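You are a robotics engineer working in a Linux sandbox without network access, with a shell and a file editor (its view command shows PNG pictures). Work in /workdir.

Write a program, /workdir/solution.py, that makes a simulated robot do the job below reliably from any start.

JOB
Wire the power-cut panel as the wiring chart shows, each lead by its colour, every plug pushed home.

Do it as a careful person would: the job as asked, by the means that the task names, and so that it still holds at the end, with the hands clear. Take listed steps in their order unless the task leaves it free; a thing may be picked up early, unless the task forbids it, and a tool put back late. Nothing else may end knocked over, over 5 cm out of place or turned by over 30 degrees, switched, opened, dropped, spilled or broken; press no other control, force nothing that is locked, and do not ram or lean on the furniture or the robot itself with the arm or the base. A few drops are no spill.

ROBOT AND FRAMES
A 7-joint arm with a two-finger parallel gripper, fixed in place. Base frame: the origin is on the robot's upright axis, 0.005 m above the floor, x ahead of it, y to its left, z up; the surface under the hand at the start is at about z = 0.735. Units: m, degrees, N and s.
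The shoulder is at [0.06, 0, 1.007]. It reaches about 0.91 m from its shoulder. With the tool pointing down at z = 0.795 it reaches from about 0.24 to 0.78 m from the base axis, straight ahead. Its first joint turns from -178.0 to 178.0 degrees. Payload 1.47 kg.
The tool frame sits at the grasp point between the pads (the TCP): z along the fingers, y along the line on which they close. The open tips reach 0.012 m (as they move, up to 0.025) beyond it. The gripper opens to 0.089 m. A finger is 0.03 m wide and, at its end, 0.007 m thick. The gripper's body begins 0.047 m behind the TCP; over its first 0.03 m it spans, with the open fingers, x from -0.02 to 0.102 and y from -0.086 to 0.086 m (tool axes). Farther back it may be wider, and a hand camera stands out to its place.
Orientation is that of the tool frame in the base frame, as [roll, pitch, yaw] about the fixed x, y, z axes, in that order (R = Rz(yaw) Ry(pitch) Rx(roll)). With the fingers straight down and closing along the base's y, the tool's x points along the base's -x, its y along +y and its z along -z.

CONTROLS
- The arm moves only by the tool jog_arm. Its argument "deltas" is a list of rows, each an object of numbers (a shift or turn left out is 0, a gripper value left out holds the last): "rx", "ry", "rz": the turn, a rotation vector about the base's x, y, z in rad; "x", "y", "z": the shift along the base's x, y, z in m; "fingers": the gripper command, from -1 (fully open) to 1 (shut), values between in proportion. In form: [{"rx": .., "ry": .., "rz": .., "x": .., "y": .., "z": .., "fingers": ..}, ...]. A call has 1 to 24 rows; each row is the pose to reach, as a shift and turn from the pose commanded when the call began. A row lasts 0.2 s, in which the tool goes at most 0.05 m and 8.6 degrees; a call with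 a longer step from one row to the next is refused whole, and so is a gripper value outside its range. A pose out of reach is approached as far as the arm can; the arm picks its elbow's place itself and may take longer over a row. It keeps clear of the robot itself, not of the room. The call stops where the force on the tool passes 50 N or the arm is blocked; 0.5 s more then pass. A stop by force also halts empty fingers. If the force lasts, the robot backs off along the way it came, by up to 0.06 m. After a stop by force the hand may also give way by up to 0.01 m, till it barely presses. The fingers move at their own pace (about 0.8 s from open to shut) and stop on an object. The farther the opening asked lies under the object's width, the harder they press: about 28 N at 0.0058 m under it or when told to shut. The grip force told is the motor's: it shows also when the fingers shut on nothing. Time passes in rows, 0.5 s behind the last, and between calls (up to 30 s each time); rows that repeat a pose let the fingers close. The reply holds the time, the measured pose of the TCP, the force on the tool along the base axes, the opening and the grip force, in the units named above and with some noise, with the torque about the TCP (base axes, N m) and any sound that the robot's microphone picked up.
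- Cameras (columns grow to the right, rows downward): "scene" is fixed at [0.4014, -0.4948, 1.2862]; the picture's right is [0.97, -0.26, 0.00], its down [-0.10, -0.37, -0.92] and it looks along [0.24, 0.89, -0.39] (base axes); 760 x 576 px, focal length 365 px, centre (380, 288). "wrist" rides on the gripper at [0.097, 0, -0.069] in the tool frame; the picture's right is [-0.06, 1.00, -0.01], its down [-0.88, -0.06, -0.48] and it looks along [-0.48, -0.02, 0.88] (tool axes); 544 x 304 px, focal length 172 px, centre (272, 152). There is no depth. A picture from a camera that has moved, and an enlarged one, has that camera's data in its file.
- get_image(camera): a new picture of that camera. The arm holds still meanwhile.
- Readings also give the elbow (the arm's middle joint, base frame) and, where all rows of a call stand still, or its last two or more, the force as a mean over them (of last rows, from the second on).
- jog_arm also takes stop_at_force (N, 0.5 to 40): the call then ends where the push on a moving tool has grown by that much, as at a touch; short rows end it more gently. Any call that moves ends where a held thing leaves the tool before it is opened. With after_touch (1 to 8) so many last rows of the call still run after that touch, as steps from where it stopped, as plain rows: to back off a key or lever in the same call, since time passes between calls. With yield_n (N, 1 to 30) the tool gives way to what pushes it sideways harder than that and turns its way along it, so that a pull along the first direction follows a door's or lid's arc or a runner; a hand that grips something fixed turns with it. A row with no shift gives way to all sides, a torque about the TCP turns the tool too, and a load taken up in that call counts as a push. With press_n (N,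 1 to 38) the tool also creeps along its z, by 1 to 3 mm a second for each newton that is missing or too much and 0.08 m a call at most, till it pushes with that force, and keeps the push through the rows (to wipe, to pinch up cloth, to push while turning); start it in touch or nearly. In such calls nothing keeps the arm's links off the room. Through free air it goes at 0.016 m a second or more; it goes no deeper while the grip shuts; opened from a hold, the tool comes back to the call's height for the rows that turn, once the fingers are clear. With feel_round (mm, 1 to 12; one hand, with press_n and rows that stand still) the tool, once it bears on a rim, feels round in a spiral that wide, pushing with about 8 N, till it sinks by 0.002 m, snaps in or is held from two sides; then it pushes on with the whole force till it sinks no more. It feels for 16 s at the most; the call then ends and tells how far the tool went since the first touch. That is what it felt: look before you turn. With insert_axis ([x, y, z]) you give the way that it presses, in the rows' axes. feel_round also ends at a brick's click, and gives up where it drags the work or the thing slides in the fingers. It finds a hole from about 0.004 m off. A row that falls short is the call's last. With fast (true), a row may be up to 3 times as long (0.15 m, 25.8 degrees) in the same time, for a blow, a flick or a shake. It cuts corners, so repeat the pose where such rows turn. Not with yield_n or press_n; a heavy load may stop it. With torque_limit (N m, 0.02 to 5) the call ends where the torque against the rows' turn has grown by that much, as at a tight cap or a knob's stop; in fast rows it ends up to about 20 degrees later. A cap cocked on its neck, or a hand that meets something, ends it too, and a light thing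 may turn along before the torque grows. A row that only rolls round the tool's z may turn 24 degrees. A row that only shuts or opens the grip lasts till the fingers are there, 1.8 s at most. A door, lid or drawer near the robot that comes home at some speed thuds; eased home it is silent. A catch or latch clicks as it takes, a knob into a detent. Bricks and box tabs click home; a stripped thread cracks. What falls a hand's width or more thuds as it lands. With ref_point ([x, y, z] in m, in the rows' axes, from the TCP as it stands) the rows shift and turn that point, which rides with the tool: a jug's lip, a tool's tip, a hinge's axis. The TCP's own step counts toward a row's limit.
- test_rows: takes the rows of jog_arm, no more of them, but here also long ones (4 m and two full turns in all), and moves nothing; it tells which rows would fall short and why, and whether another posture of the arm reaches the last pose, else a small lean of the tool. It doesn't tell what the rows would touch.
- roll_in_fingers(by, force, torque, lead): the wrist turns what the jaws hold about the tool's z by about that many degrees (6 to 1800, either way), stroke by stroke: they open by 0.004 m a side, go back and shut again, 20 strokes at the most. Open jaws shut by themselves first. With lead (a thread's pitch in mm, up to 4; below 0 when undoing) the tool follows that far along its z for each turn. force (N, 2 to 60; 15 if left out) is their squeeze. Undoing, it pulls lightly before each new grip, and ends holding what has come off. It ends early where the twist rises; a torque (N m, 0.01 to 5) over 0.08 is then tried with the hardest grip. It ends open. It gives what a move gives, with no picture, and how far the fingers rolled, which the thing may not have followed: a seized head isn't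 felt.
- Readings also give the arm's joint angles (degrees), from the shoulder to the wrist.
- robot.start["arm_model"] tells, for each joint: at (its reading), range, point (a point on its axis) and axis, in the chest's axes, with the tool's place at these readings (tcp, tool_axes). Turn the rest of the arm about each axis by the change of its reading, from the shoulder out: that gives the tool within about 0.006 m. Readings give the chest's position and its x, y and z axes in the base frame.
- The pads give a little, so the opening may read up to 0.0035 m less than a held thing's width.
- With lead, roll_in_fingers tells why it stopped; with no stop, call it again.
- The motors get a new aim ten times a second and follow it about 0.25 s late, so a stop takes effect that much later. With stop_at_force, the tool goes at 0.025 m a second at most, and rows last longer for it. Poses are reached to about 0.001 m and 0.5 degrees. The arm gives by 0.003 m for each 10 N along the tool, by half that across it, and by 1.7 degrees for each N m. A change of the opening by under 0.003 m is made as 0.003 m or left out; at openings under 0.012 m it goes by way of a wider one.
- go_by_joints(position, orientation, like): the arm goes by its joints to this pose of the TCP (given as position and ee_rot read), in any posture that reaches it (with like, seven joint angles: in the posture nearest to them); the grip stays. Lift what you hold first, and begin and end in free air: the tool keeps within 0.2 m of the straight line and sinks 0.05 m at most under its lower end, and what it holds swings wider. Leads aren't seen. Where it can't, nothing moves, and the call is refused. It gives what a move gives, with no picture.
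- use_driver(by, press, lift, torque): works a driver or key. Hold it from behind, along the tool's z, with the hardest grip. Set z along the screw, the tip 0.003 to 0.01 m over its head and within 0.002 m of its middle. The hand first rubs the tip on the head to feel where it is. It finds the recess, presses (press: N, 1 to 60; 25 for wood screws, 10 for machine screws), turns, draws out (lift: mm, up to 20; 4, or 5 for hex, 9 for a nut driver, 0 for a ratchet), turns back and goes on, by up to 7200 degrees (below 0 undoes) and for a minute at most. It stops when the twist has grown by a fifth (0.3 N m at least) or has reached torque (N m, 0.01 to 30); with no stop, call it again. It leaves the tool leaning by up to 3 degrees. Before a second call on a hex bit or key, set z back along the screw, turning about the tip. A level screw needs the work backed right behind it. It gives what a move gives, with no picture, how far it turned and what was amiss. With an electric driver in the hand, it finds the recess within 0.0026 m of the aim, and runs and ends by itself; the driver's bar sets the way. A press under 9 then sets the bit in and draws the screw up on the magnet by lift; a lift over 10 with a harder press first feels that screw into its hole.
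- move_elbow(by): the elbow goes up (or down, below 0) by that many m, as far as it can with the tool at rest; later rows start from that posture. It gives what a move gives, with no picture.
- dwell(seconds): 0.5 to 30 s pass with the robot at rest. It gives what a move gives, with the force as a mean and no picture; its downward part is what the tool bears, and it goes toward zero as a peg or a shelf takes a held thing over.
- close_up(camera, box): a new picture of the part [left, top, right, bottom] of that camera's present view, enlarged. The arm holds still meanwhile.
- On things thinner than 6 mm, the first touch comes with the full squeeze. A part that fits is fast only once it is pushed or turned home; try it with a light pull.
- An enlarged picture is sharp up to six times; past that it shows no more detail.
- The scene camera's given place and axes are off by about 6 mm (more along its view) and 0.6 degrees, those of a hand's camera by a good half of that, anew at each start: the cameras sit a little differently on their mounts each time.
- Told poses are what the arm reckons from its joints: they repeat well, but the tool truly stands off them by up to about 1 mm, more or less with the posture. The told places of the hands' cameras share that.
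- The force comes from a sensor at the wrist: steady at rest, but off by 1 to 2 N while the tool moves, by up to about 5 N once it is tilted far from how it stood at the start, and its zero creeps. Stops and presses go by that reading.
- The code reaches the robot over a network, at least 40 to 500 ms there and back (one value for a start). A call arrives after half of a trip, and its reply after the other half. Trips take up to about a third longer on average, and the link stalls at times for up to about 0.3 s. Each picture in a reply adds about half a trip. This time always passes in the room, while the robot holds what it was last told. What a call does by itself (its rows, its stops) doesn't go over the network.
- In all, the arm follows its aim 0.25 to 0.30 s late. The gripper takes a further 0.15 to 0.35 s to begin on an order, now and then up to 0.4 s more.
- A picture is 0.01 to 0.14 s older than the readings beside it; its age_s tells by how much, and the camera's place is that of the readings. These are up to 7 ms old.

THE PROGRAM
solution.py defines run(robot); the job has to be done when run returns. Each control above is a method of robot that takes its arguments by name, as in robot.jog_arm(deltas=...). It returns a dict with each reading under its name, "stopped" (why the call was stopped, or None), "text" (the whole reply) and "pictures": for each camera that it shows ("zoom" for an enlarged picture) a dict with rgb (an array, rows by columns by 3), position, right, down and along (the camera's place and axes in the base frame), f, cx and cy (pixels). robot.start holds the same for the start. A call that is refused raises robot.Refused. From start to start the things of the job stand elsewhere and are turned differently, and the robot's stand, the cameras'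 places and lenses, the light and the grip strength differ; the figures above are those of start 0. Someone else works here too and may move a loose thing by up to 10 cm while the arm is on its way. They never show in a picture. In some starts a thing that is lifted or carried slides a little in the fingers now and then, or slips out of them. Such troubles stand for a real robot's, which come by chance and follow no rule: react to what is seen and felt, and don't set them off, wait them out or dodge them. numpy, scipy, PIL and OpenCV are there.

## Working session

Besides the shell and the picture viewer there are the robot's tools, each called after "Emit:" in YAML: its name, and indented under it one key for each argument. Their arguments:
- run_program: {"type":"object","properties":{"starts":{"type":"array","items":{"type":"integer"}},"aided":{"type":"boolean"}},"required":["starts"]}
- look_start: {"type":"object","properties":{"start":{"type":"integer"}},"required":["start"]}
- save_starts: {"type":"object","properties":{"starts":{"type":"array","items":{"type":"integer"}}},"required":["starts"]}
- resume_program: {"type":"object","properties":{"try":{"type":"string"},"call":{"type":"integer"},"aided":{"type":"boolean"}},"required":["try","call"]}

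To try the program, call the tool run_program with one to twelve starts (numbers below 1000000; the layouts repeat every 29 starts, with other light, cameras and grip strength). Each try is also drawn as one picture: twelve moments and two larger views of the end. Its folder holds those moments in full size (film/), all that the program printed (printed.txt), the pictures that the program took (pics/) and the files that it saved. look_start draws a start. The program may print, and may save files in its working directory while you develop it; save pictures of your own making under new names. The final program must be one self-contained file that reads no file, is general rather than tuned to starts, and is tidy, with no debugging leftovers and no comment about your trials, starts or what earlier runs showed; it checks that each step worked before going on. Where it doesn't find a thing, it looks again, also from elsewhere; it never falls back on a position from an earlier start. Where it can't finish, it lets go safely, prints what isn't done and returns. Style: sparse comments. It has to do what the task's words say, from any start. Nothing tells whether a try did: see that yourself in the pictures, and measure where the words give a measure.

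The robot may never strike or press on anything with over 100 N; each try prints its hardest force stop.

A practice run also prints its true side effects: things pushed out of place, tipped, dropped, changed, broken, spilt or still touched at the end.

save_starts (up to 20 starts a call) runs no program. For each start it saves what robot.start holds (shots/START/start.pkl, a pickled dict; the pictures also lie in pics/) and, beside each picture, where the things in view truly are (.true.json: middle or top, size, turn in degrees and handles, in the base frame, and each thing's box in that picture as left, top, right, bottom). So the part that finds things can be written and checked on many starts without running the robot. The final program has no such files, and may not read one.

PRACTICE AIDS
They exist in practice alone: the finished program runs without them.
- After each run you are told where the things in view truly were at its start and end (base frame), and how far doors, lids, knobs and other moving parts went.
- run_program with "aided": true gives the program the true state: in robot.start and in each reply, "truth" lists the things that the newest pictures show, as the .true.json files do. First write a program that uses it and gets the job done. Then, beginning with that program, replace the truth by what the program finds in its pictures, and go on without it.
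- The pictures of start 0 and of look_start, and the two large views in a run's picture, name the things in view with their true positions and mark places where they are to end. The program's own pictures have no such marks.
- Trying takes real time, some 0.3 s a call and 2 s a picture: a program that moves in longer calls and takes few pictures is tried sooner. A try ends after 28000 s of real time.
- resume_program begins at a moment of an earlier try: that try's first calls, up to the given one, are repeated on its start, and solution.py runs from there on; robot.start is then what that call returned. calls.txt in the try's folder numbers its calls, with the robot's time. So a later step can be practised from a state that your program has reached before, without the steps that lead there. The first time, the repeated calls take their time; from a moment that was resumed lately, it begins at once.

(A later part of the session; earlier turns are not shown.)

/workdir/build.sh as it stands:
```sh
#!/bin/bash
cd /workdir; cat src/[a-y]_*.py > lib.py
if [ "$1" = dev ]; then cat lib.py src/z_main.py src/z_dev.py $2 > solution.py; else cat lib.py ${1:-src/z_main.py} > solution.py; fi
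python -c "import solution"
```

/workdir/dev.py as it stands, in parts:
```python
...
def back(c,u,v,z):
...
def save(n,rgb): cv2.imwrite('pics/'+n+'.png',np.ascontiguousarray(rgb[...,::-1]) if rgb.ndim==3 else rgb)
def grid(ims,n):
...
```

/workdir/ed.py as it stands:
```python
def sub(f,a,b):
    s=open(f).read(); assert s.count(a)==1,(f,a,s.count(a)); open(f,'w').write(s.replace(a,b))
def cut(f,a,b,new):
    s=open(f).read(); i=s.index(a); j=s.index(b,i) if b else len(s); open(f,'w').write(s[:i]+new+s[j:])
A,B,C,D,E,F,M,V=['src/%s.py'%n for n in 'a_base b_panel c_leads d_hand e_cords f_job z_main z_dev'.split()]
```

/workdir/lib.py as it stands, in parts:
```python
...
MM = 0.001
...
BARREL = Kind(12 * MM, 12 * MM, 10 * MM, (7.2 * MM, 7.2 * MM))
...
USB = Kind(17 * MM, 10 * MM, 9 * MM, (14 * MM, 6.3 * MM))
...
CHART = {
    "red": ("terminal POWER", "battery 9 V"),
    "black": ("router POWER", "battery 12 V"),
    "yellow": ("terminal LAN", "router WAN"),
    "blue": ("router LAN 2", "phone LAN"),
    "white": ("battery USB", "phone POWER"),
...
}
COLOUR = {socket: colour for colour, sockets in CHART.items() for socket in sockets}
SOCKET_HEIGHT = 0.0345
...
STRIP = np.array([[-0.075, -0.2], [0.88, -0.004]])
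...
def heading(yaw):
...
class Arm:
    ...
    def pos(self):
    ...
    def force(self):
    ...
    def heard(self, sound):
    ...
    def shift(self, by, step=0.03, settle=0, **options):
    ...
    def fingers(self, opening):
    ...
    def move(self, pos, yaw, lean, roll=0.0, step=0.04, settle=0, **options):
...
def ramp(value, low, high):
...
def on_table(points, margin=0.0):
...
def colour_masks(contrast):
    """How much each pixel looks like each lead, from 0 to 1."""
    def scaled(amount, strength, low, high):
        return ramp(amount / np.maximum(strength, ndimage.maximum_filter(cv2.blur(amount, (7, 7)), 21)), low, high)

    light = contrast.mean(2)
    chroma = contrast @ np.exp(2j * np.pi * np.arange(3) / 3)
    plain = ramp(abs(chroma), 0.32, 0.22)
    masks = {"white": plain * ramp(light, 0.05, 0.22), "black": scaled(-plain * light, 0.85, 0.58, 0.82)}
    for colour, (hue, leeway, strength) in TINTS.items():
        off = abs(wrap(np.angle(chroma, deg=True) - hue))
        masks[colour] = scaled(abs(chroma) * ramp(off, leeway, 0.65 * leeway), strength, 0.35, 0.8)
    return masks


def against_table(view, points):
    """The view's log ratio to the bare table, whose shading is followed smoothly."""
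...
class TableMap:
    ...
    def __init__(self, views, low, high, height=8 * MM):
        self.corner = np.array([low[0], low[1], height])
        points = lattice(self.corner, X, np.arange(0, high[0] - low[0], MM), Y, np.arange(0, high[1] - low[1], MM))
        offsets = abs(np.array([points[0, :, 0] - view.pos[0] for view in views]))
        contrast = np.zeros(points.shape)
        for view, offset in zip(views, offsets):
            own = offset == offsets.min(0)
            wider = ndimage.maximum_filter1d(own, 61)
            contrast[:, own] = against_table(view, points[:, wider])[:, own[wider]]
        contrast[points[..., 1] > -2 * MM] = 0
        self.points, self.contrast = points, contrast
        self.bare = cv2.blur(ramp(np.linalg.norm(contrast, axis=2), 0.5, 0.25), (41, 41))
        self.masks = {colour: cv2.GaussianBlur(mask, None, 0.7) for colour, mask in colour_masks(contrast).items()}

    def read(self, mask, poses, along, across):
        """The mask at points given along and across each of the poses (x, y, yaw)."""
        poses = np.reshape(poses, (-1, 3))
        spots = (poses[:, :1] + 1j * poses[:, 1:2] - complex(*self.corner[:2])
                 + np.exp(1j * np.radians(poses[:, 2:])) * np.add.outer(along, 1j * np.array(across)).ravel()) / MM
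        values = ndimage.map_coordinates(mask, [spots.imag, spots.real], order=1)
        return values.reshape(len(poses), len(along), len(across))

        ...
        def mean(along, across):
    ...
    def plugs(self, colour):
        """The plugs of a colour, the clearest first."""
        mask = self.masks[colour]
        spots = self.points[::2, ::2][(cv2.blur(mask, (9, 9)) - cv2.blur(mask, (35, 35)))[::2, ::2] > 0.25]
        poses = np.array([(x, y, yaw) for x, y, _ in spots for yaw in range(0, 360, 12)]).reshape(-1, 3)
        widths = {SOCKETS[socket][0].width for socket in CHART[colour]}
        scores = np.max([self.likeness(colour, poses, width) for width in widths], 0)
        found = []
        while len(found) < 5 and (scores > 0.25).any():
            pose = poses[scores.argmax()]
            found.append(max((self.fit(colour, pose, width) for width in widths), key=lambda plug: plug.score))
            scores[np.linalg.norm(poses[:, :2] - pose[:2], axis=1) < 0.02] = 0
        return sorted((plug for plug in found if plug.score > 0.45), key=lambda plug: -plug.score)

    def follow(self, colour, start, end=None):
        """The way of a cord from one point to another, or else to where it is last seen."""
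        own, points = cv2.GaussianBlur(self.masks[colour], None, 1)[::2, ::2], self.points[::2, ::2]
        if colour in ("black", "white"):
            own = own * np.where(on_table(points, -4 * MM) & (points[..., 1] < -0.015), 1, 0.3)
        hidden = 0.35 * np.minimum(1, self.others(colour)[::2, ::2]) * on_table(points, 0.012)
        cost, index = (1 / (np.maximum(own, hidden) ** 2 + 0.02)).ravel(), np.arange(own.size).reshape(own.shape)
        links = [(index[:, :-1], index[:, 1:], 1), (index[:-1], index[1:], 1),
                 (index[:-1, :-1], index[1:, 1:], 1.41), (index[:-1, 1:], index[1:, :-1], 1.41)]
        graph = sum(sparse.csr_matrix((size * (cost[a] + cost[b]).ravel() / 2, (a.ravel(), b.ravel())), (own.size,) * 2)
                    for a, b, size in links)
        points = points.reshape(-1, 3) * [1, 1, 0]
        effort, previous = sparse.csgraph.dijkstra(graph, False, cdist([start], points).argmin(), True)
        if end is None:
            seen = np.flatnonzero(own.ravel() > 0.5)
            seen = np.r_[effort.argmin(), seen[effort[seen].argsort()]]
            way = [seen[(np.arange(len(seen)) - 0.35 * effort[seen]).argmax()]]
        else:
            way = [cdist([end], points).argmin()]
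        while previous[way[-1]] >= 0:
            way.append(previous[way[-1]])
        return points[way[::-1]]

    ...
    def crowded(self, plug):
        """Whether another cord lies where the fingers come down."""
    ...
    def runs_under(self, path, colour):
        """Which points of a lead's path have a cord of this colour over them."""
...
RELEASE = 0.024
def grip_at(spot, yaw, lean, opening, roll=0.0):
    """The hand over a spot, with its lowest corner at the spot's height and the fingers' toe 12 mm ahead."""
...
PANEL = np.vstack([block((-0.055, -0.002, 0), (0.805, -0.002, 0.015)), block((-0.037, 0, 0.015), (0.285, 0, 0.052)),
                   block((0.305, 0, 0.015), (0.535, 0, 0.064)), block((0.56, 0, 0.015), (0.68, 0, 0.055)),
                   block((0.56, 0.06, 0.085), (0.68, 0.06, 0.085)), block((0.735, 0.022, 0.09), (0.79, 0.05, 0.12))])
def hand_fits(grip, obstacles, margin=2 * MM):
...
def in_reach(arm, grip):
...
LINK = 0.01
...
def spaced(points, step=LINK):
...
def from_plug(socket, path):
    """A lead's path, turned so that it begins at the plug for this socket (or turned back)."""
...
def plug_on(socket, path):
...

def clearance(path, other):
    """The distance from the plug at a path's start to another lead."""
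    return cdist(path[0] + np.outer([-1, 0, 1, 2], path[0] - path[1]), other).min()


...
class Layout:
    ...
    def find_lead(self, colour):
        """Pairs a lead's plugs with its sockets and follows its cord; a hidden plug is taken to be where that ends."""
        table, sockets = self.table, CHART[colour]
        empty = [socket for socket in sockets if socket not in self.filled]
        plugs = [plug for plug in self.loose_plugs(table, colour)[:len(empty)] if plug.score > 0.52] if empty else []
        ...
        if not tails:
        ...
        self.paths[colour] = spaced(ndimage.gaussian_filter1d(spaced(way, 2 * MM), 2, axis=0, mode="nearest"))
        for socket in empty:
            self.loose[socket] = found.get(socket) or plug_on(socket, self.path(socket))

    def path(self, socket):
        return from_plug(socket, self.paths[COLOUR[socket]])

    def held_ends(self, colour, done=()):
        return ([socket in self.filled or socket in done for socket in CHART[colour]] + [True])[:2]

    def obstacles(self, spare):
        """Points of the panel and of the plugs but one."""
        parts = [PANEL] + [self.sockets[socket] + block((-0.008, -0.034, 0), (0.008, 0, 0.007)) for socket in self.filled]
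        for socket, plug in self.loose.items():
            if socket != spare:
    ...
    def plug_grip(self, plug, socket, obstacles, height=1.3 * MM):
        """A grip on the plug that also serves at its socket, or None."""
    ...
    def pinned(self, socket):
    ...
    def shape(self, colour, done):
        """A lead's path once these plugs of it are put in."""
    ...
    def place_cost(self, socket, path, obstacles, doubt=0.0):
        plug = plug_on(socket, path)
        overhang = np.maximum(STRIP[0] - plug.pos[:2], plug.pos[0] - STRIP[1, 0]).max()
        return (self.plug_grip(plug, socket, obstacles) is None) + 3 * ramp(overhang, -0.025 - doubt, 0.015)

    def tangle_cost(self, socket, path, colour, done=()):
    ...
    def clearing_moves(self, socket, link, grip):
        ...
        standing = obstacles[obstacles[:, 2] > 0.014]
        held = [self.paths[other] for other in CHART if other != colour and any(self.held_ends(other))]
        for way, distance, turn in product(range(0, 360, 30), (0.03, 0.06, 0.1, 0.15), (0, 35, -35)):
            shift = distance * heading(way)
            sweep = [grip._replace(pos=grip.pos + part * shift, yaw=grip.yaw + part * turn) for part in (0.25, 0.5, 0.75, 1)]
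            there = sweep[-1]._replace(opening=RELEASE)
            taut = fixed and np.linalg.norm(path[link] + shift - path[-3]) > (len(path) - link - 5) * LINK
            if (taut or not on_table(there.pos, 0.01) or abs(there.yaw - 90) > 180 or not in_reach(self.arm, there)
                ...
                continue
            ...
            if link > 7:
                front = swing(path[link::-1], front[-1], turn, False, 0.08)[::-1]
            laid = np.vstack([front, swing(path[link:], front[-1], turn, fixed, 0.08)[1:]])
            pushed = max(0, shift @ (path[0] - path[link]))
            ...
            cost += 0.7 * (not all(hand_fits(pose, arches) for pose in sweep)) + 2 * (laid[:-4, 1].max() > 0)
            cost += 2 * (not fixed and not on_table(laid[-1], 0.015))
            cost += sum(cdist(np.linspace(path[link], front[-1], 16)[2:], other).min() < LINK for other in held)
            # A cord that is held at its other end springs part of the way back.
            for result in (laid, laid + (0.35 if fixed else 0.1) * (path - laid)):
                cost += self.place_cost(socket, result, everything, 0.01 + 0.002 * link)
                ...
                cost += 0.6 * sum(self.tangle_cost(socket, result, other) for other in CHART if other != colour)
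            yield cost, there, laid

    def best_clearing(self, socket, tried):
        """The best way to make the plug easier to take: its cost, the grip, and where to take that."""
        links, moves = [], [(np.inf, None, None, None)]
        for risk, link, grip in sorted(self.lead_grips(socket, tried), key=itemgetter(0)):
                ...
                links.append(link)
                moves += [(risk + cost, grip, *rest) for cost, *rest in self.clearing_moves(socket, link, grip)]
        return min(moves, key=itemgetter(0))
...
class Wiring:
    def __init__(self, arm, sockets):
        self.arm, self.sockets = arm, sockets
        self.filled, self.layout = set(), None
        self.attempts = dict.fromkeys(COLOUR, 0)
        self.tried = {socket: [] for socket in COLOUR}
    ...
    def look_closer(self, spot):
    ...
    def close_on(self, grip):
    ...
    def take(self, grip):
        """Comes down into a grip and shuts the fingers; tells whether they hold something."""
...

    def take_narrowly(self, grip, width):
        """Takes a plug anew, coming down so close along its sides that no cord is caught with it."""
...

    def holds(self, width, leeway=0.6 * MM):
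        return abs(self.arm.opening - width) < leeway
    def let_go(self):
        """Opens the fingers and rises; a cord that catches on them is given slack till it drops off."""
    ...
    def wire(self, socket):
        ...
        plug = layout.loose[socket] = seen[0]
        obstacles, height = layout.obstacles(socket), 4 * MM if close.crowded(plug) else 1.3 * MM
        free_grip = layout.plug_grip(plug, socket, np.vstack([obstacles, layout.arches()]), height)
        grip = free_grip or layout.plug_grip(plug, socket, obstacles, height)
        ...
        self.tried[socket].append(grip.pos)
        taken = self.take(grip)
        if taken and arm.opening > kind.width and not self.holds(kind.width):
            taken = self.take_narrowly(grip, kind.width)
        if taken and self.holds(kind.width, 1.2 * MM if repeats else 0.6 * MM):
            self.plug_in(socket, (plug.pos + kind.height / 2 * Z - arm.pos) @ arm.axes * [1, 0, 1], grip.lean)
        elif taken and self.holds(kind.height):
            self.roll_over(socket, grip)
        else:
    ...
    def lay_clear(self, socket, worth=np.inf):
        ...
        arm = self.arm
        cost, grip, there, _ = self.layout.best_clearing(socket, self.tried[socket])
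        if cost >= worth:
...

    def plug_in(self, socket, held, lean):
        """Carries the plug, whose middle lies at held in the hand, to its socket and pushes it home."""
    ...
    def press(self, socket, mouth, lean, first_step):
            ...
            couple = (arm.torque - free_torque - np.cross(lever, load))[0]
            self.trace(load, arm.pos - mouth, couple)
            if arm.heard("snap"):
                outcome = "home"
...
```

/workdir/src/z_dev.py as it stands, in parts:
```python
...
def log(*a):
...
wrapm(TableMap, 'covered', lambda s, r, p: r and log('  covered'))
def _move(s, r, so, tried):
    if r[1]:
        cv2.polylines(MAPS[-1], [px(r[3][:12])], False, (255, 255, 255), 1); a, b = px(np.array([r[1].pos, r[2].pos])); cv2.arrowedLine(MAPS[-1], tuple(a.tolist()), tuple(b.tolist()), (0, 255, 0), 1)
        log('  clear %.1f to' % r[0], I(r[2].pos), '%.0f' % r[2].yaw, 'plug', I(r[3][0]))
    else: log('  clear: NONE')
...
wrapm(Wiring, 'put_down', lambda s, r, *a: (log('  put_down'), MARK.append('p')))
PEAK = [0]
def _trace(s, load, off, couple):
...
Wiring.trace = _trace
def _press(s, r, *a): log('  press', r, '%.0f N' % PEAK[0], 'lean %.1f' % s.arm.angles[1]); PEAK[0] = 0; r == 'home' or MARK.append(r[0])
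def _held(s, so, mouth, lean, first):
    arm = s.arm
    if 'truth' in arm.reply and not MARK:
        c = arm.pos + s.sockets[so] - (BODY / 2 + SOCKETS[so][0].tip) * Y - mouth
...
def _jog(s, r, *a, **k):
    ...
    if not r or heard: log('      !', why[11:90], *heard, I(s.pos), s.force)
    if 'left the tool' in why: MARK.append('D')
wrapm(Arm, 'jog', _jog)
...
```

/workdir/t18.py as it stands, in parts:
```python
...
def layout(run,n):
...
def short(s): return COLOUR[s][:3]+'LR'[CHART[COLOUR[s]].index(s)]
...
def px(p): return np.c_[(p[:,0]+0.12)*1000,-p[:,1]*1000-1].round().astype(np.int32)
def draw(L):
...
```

```bash
cd /workdir && cp -r src src_020 && cat > /tmp/p1.py <<'EOF'
from ed import *
# seam-free cord masks
cut(C,'        contrast = np.zeros(points.shape)\n','    def read(self','''        self.points, self.contrast = points, np.zeros(points.shape)
        self.masks, self.seamless = ({colour: np.zeros(points.shape[:2]) for colour in CHART} for _ in range(2))
        for view, offset in zip(views, offsets):
            own = offset == offsets.min(0)
            lapping, wider = (ndimage.maximum_filter1d(own, size) for size in (17, 61))
            contrast = against_table(view, points[:, wider]) * (points[:, wider, 1:2] <= -2 * MM)
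            self.contrast[:, own] = contrast[:, own[wider]]
            for colour, mask in colour_masks(contrast).items():
                self.masks[colour][:, own] = mask[:, own[wider]]
                self.seamless[colour][:, lapping] = np.maximum(self.seamless[colour][:, lapping], mask[:, lapping[wider]])
        self.bare = cv2.blur(ramp(np.linalg.norm(self.contrast, axis=2), 0.5, 0.25), (41, 41))

''')
sub(C,'''strength, 0.35, 0.8)
    return masks
''','''strength, 0.35, 0.8)
    return {colour: cv2.GaussianBlur(mask, None, 0.7) for colour, mask in masks.items()}
''')
sub(C,'cv2.GaussianBlur(self.masks[colour], None, 1)[::2, ::2]','cv2.GaussianBlur(self.seamless[colour], None, 1)[::2, ::2]')
sub(C,'''        poses = np.array([(x, y, yaw) for x, y, _ in spots for yaw in range(0, 360, 12)]).reshape(-1, 3)
''','''        poses = np.reshape([(x, y, yaw) for x, y, _ in spots[on_table(spots, -0.015)] for yaw in range(0, 360, 12)], (-1, 3))
''')
# dangling plugs
sub(A,'''COLOUR = {socket''','''LENGTH = {"red": 0.535, "black": 0.33, "yellow": 0.3, "blue": 0.635, "white": 0.28, "green": 0.4}
COLOUR = {socket''')
sub(E,'''        for socket in empty:
            self.loose[socket] = found.get(socket) or plug_on(socket, self.path(socket))
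''','''        for socket in empty:
            if socket not in found:
                self.add_overhang(socket)
            self.loose[socket] = found.get(socket) or plug_on(socket, self.path(socket))

    def add_overhang(self, socket):
        """Lengthens a cord that ends at the table's edge by the part that hangs down there."""
        path, colour = self.path(socket), COLOUR[socket]
        beyond = STRIP[0] - path[0, :2]
        if beyond.max() > -3 * MM:
            hanging = np.clip(LENGTH[colour] - LINK * (len(path) - 1), 0.01, 0.2)
            self.paths[colour] = from_plug(socket, spaced(np.vstack([path[0] - hanging * (X, Y)[beyond.argmax()], path])))
''')
sub(E,'''        overhang = np.maximum(STRIP[0] - plug.pos[:2], plug.pos[0] - STRIP[1, 0]).max()
        return (self.plug_grip(plug, socket, obstacles) is None) + 3 * ramp(overhang, -0.025 - doubt, 0.015)
''','''        falling = np.interp(overhang(plug.pos), [-0.025 - doubt, 0.015, 0.3], [0, 3, 9])
        return falling + (falling > 3 or self.plug_grip(plug, socket, obstacles) is None)
''')
sub(E,'''def clearance(path, other):''','''def overhang(point):
    return max(*(STRIP[0] - point[:2]), point[0] - STRIP[1, 0])


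def lift_for(path):
    """How high to lift a lead so that its plug comes along, also over the table's edge."""
    return np.clip(0.02 + overhang(path[0]), 0.02, 0.09)


def hooking(path, link):
    """How far the cord doubles back round a finger that holds it at this link."""
    angles = np.degrees(np.unwrap(np.angle(np.diff(path @ [1, 1j, 0]))))
    return ramp(abs(angles[max(link - 7, 0):link + 8] - angles[link]).max(), 85, 135)


def clearance(path, other):''')
sub(E,'''        for way, distance, turn in product(range(0, 360, 30), (0.03, 0.06, 0.1, 0.15), (0, 35, -35)):
''','''        lift = lift_for(path)
        for way, distance, turn in product(range(0, 360, 30), (0.03, 0.06, 0.1, 0.15), (0, 35, -35, 70, -70)):
''')
sub(E,'np.linalg.norm(path[link] + shift - path[-3])','np.linalg.norm(path[link] + shift + lift * Z - path[-3])')
sub(E,'turn, False, 0.08)[::-1]','turn, False, 0.06 + lift)[::-1]')
sub(E,'turn, fixed, 0.08)[1:]','turn, fixed, 0.06 + lift)[1:]')
sub(E,'''            cost += 2 * (not fixed and not on_table(laid[-1], 0.015))
''','''            cost += 2 * (not fixed and not on_table(laid[-1], 0.015)) + 3 * hooking(laid, link)
''')
sub(E,'''            yield cost, there, laid
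''','''            yield cost, there, laid
''')
sub(E,'''moves = [], [(np.inf, None, None, None)]''','''moves = [], [(np.inf, None, None, None, None)]''')
sub(E,'''(risk + cost, grip, *rest)''','''(risk + cost, link, grip, *rest)''')
sub(E,'''its cost, the grip, and where''','''its cost, the link, the grip on it, and where''')
# job
cut(F,'    def take_narrowly','    def holds','''    def take_anew(self, grip):
        arm = self.arm
        arm.fingers(RELEASE)
        arm.shift(0.02 * Z, step=0.01)
        arm.move(grip.pos + 0.02 * Z, *grip[1:4], settle=3, opening=grip.opening)
        return self.close_on(grip)

    def take_squarely(self, plug, kind, grip, crowded):
        """Takes a plug; a grip that is too wide has a cord in it, or the plug lies tilted."""
        spot, retries = plug.pos + MM * Z, []
        if kind is not BARREL:
            retries += [grip_at(spot, grip.yaw, grip.lean, grip.opening, roll) for roll in (12, -12)]
        if crowded:
            retries += [grip._replace(opening=kind.width + 3 * MM)]
        taken = self.take(grip)
        for retry in retries:
            if taken and self.arm.opening > kind.width and not self.holds(kind.width) and hand_fits(retry, PANEL):
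                taken = self.take_anew(retry)
        return taken

''')
cut(F,'        taken = self.take(grip)\n        if taken and arm.opening > kind','            self.plug_in(socket, (plug','''        taken = self.take_squarely(plug, kind, grip, crowded)
        leeway = 2 * MM if kind is BARREL and not crowded else 1.2 * MM if repeats else 0.6 * MM
        if taken and self.holds(kind.width, leeway):
''')
sub(F,'''        obstacles, height = layout.obstacles(socket), 4 * MM if close.crowded(plug) else 1.3 * MM
''','''        obstacles, crowded = layout.obstacles(socket), close.crowded(plug)
        height = 4 * MM if crowded else 1.3 * MM
''')
sub(F,'self.roll_over(socket, grip)','self.roll_over(socket)')
cut(F,'        cost, grip, there, _ =','    def plug_in','''        cost, link, grip, there, _ = self.layout.best_clearing(socket, self.tried[socket])
        if cost >= worth:
            return False
        self.tried[socket].append(grip.pos)
        lift = lift_for(self.layout.path(socket)) * Z
        if self.take(self.centred(grip, COLOUR[socket]) if link else grip):
            if arm.shift(0.02 * Z, step=0.01, stop_at_force=8) and arm.move(grip.pos + lift, *grip[1:4], step=0.01, stop_at_force=6):
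                arm.move(there.pos + lift, *there[1:4], step=0.01, stop_at_force=6)
            arm.shift((there.pos[2] + 3 * MM - arm.pos[2]) * Z, step=4 * MM, stop_at_force=4)
        self.let_go()
        return True

    def centred(self, grip, colour):
        """A grip on a cord, shifted sideways to where a close look shows that."""
        close, across = self.look_closer(grip.pos), np.arange(-10, 11) * MM
        cord = close.read(close.masks[colour], [*grip.pos[:2], grip.yaw], np.arange(-15, 16) * MM, across)[0].mean(0)
        aside = across[(ndimage.gaussian_filter1d(cord, 2) - 10 * abs(across)).argmax()]
        return grip._replace(pos=grip.pos + aside * heading(grip.yaw + 90))

    def roll_over(self, socket):
        """Lays a plug that was taken on its side down flat; each try rolls it the other way."""
        arm, plug, obstacles = self.arm, self.layout.loose[socket], self.layout.obstacles(socket)
        roll, places = 56 * (-1) ** self.rolls, []
        self.rolls += 1
        for x, y, turn in product((0, 0.04, -0.04), np.arange(-0.17, -0.08, 0.02), range(-150, 151, 15)):
            spot = np.array([plug.pos[0] + x, y, MM])
            grip = grip_at(spot, plug.yaw + turn, arm.angles[1], arm.opening + 6 * MM, roll)
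            away = np.sign(roll) * heading(grip.yaw - 90)
            if away[1] < 0.1 and abs(plug.yaw + turn - 90) < 180 and in_reach(arm, grip) and hand_fits(grip, obstacles, 6 * MM):
                places.append((np.linalg.norm(spot - plug.pos) + abs(turn) * MM, grip, away))
        if places:
            _, grip, away = min(places, key=itemgetter(0))
            if arm.shift(0.03 * Z, step=0.01, stop_at_force=8) and arm.move(grip.pos + 0.04 * Z, *grip[1:4], step=0.01, stop_at_force=8):
                arm.move(grip.pos, *grip[1:4], step=3 * MM, stop_at_force=4)
                arm.fingers(grip.opening)
                arm.shift(0.03 * away + 4 * MM * Z, step=5 * MM, stop_at_force=6)
        self.let_go()

''')
sub(F,'''        self.filled, self.layout = set(), None
''','''        self.filled, self.layout, self.rolls = set(), None, 0
''')
sub(F,'''            self.trace(load, arm.pos - mouth, couple)
''','')
# dev
cut(V,'PEAK = [0]','def _press','''PEAK = [0]; MOUTH = [None]
''')
sub(V,"PEAK[0] = 0; r ==","PEAK[0] = 0; MOUTH[0] = None; r ==")
sub(V,'''    arm = s.arm
    if 'truth' in arm.reply''','''    arm = s.arm; MOUTH[0] = mouth
    if 'truth' in arm.reply''')
sub(V,'''    if 'left the tool' in why''','''    if MOUTH[0] is not None: PEAK[0] = max(PEAK[0], -s.force[1]); log('    push', (s.pos - MOUTH[0]) * 1000, s.force, s.heard('snap'), '%.1f' % s.angles[1])
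    if 'left the tool' in why''')
sub(V,'''def _move(s, r, so, tried):
''','''def _move(s, r, so, tried):
    link = r[1]; r = r[:1] + r[2:]
''')
sub(V,"log('  clear %.1f to' % r[0],","log('  clear %.1f link %d to' % (r[0], link),")
EOF
PYTHONPATH=. python /tmp/p1.py && ./build.sh dev && grep -n 'call 3[01][0-9]' runs/020_start3/log.txt | head -4; cat > t20.py <<'EOF'
from t18 import *
ims=[]
NAMES={short(s):s for s in COLOUR}
for a in sys.argv[1:]:
    r,n,so=a.split(':');so=NAMES[so]
    L=layout(r,int(n));t=time.time();m=L.best_clearing(so,[]);im=draw(L);link=m[1];m=m[:1]+m[2:]
    print(a,L.loose[so].score>0,'pinned %.1f'%L.pinned(so),'cost %.1f'%m[0],link,m[1] and (m[1].lean,m[1].roll,round(m[2].yaw-m[1].yaw)),'%.1fs'%(time.time()-t))
    if m[1]:
        cv2.polylines(im,[px(m[3])],False,(255,0,255),2);a,b=px(np.array([m[1].pos,m[2].pos]));cv2.arrowedLine(im,tuple(a.tolist()),tuple(b.tolist()),(255,255,255),1)
    x=int(np.clip(px(L.path(so))[10,0]-190,0,650));ims.append(im[:,x:x+380])
dev.save('m1',dev.grid(ims,3))
EOF
grep -A1 '^--- survey' runs/020_start3/log.txt >/dev/null; awk '/^--- survey/{n=$3} /^wire/{printf "%s:%s ", n, $2}' runs/020_start3/log.txt; echo; awk '/^--- survey/{n=$3} /^wire/{printf "%s:%s ", n, $2}' runs/020_start13/log.txt
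```

```text
97:--- survey 10 call 313 blaL:2.0 whiL:1.3 whiR bluR
102:  take [273 -148 26] [170 0 0] True dz -0.2 o 3.0 call 319
0:yelL 1:yelR 2:greL 3:blaR 4:bluL 5:redR 6:redL 7:redL 8:blaL 9:redL 10:blaL 11:blaL 12:whiL 13:whiL 14:whiR 15:blaL 16:blaL 17:bluR 18:blaL 19:blaL 20:blaL 21:blaL 22:blaL 23:blaL 24:blaL 25:blaL 26:blaL 27:blaL 28:blaL 29:blaL 30:blaL 31:blaL 
0:yelL 1:redL 2:blaR 3:blaL 4:blaL 5:yelR 6:whiL 7:yelR 8:bluL 9:redR 10:whiL 11:whiL 12:blaR 13:redR 14:greL 15:whiL 16:whiL 17:bluR 18:whiL 19:whiL 20:whiL 21:whiL 22:whiL 23:whiL 24:whiR 25:whiR 26:whiR 27:whiR 28:whiR 29:whiR 30:whiR 31:whiL 
```

```bash
cd /workdir && python t20.py 020_start3:{10,11,15,18,21,25}:blaL 020_start13:{24,26,29}:whiR
```

```text
020_start3:10:blaL True pinned 1.0 cost 2.4 0 (0, 0, 0) 1.6s
020_start3:11:blaL False pinned 1.0 cost 4.9 14 (0, 0, 70) 0.2s
020_start3:15:blaL False pinned 1.0 cost 6.0 13 (0, 0, 70) 0.2s
020_start3:18:blaL False pinned 1.0 cost 9.5 15 (0, 0, -70) 0.1s
020_start3:21:blaL False pinned 1.0 cost 9.4 14 (0, 0, 70) 0.1s
020_start3:25:blaL False pinned 1.0 cost 5.1 10 (0, 0, 70) 0.6s
020_start13:24:whiR True pinned 1.0 cost 4.1 22 (0, 0, -35) 1.7s
020_start13:26:whiR True pinned 1.0 cost 1.1 4 (14, 0, 35) 2.0s
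020_start13:29:whiR True pinned 1.0 cost 1.9 4 (0, 0, 35) 1.6s
```

View /workdir/pics/m1.png

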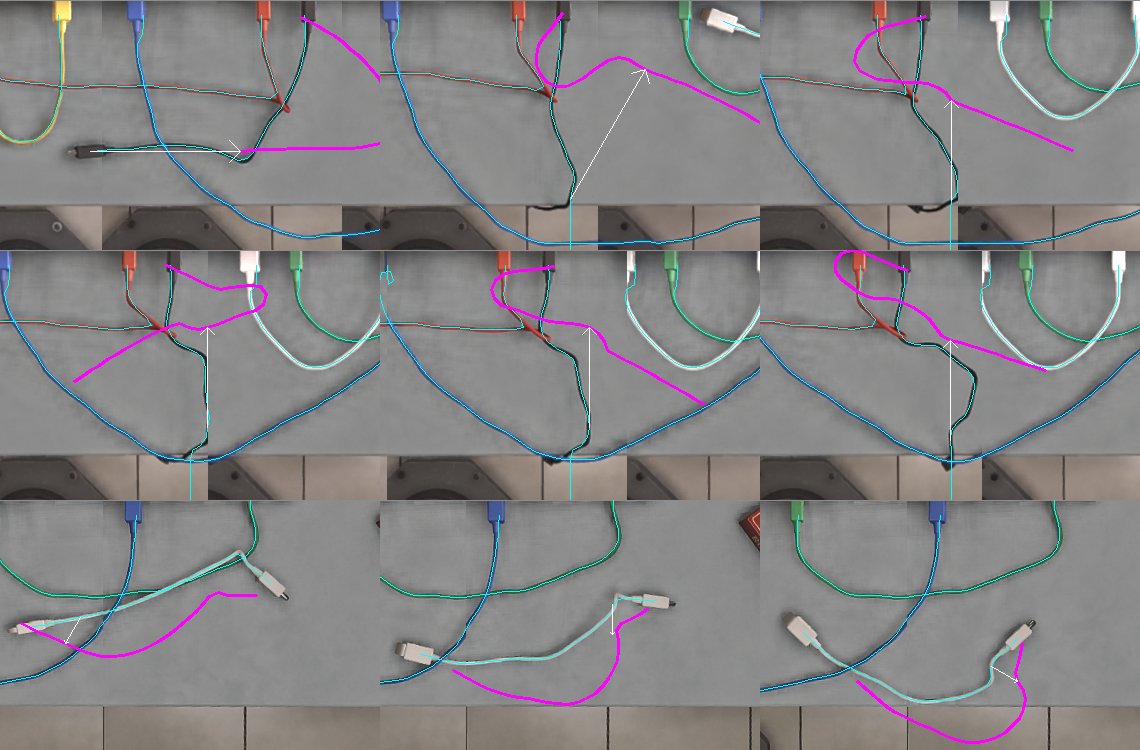

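```bash
cd /workdir && cat > /tmp/p2.py <<'EOF'
from ed import *
sub(E,'''        held = [self.paths[other] for other in CHART if other != colour and any(self.held_ends(other))]
''','''        barriers = [(self.paths[other], 3 if self.table.runs_under(path, other).any() else 1)
                    for other in CHART if other != colour and any(self.held_ends(other))]
''')
sub(E,'''            cost += sum(cdist(np.linspace(path[link], front[-1], 16)[2:], other).min() < LINK for other in held)
''','''            route = np.linspace(path[link], front[-1], 16)[2:]
            cost += sum(toll for other, toll in barriers if cdist(route, other).min() < LINK)
''')
sub(E,'(0.35 if fixed else 0.1)','(0.35 if fixed else 0.2)')
sub(E,'# A cord that is held at its other end springs part of the way back.','# The cord may spring part of the way back.')
EOF
PYTHONPATH=. python /tmp/p2.py && ./build.sh dev && python t20.py 020_start3:10:blaL && python - <<'EOF'
# dry test of the new job methods with a fake arm
import sys; sys.argv=['x']
from t18 import *
L=layout('020_start13',19)
class FA:
    shoulder=L.arm.shoulder; opening=0.01; angles=np.array([170,8,0.]); pos=np.array([.5,-.1,.03]); reply={'grip_force':0}
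    def __getattr__(s,n): return lambda *a,**k:(print(n,[np.round(x,3) for x in a],k),True)[1]
j=Wiring(FA(),L.sockets); j.layout=L
print(L.loose['battery USB'])
j.let_go=lambda:None
for i in range(2): t=time.time(); j.roll_over('battery USB'); print(time.time()-t)
EOF
```

```text
020_start3:10:blaL True pinned 1.0 cost 3.0 0 (0, 0, -35) 1.6s
Plug(colour='white', pos=array([ 0.5188, -0.1408,  0.    ]), yaw=np.float64(188.25), width=0.012, score=np.float64(0.6929647509009743))
shift [array([0.  , 0.  , 0.03])] {'step': 0.01, 'stop_at_force': 8}
move [array([ 0.538, -0.159,  0.068]), np.float64(83.25), np.float64(8.0), np.int64(56)] {'step': 0.01, 'stop_at_force': 8}
move [array([ 0.538, -0.159,  0.028]), np.float64(83.25), np.float64(8.0), np.int64(56)] {'step': 0.003, 'stop_at_force': 4}
fingers [np.float64(0.016)] {}
shift [array([ 0.03 , -0.004,  0.004])] {'step': 0.005, 'stop_at_force': 6}
0.020257949829101562
shift [array([0.  , 0.  , 0.03])] {'step': 0.01, 'stop_at_force': 8}
move [array([ 0.528, -0.169,  0.068]), np.float64(188.25), np.float64(8.0), np.int64(-56)] {'step': 0.01, 'stop_at_force': 8}
move [array([ 0.528, -0.169,  0.028]), np.float64(188.25), np.float64(8.0), np.int64(-56)] {'step': 0.003, 'stop_at_force': 4}
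fingers [np.float64(0.016)] {}
shift [array([ 0.004, -0.03 ,  0.004])] {'step': 0.005, 'stop_at_force': 6}
0.02743983268737793
```

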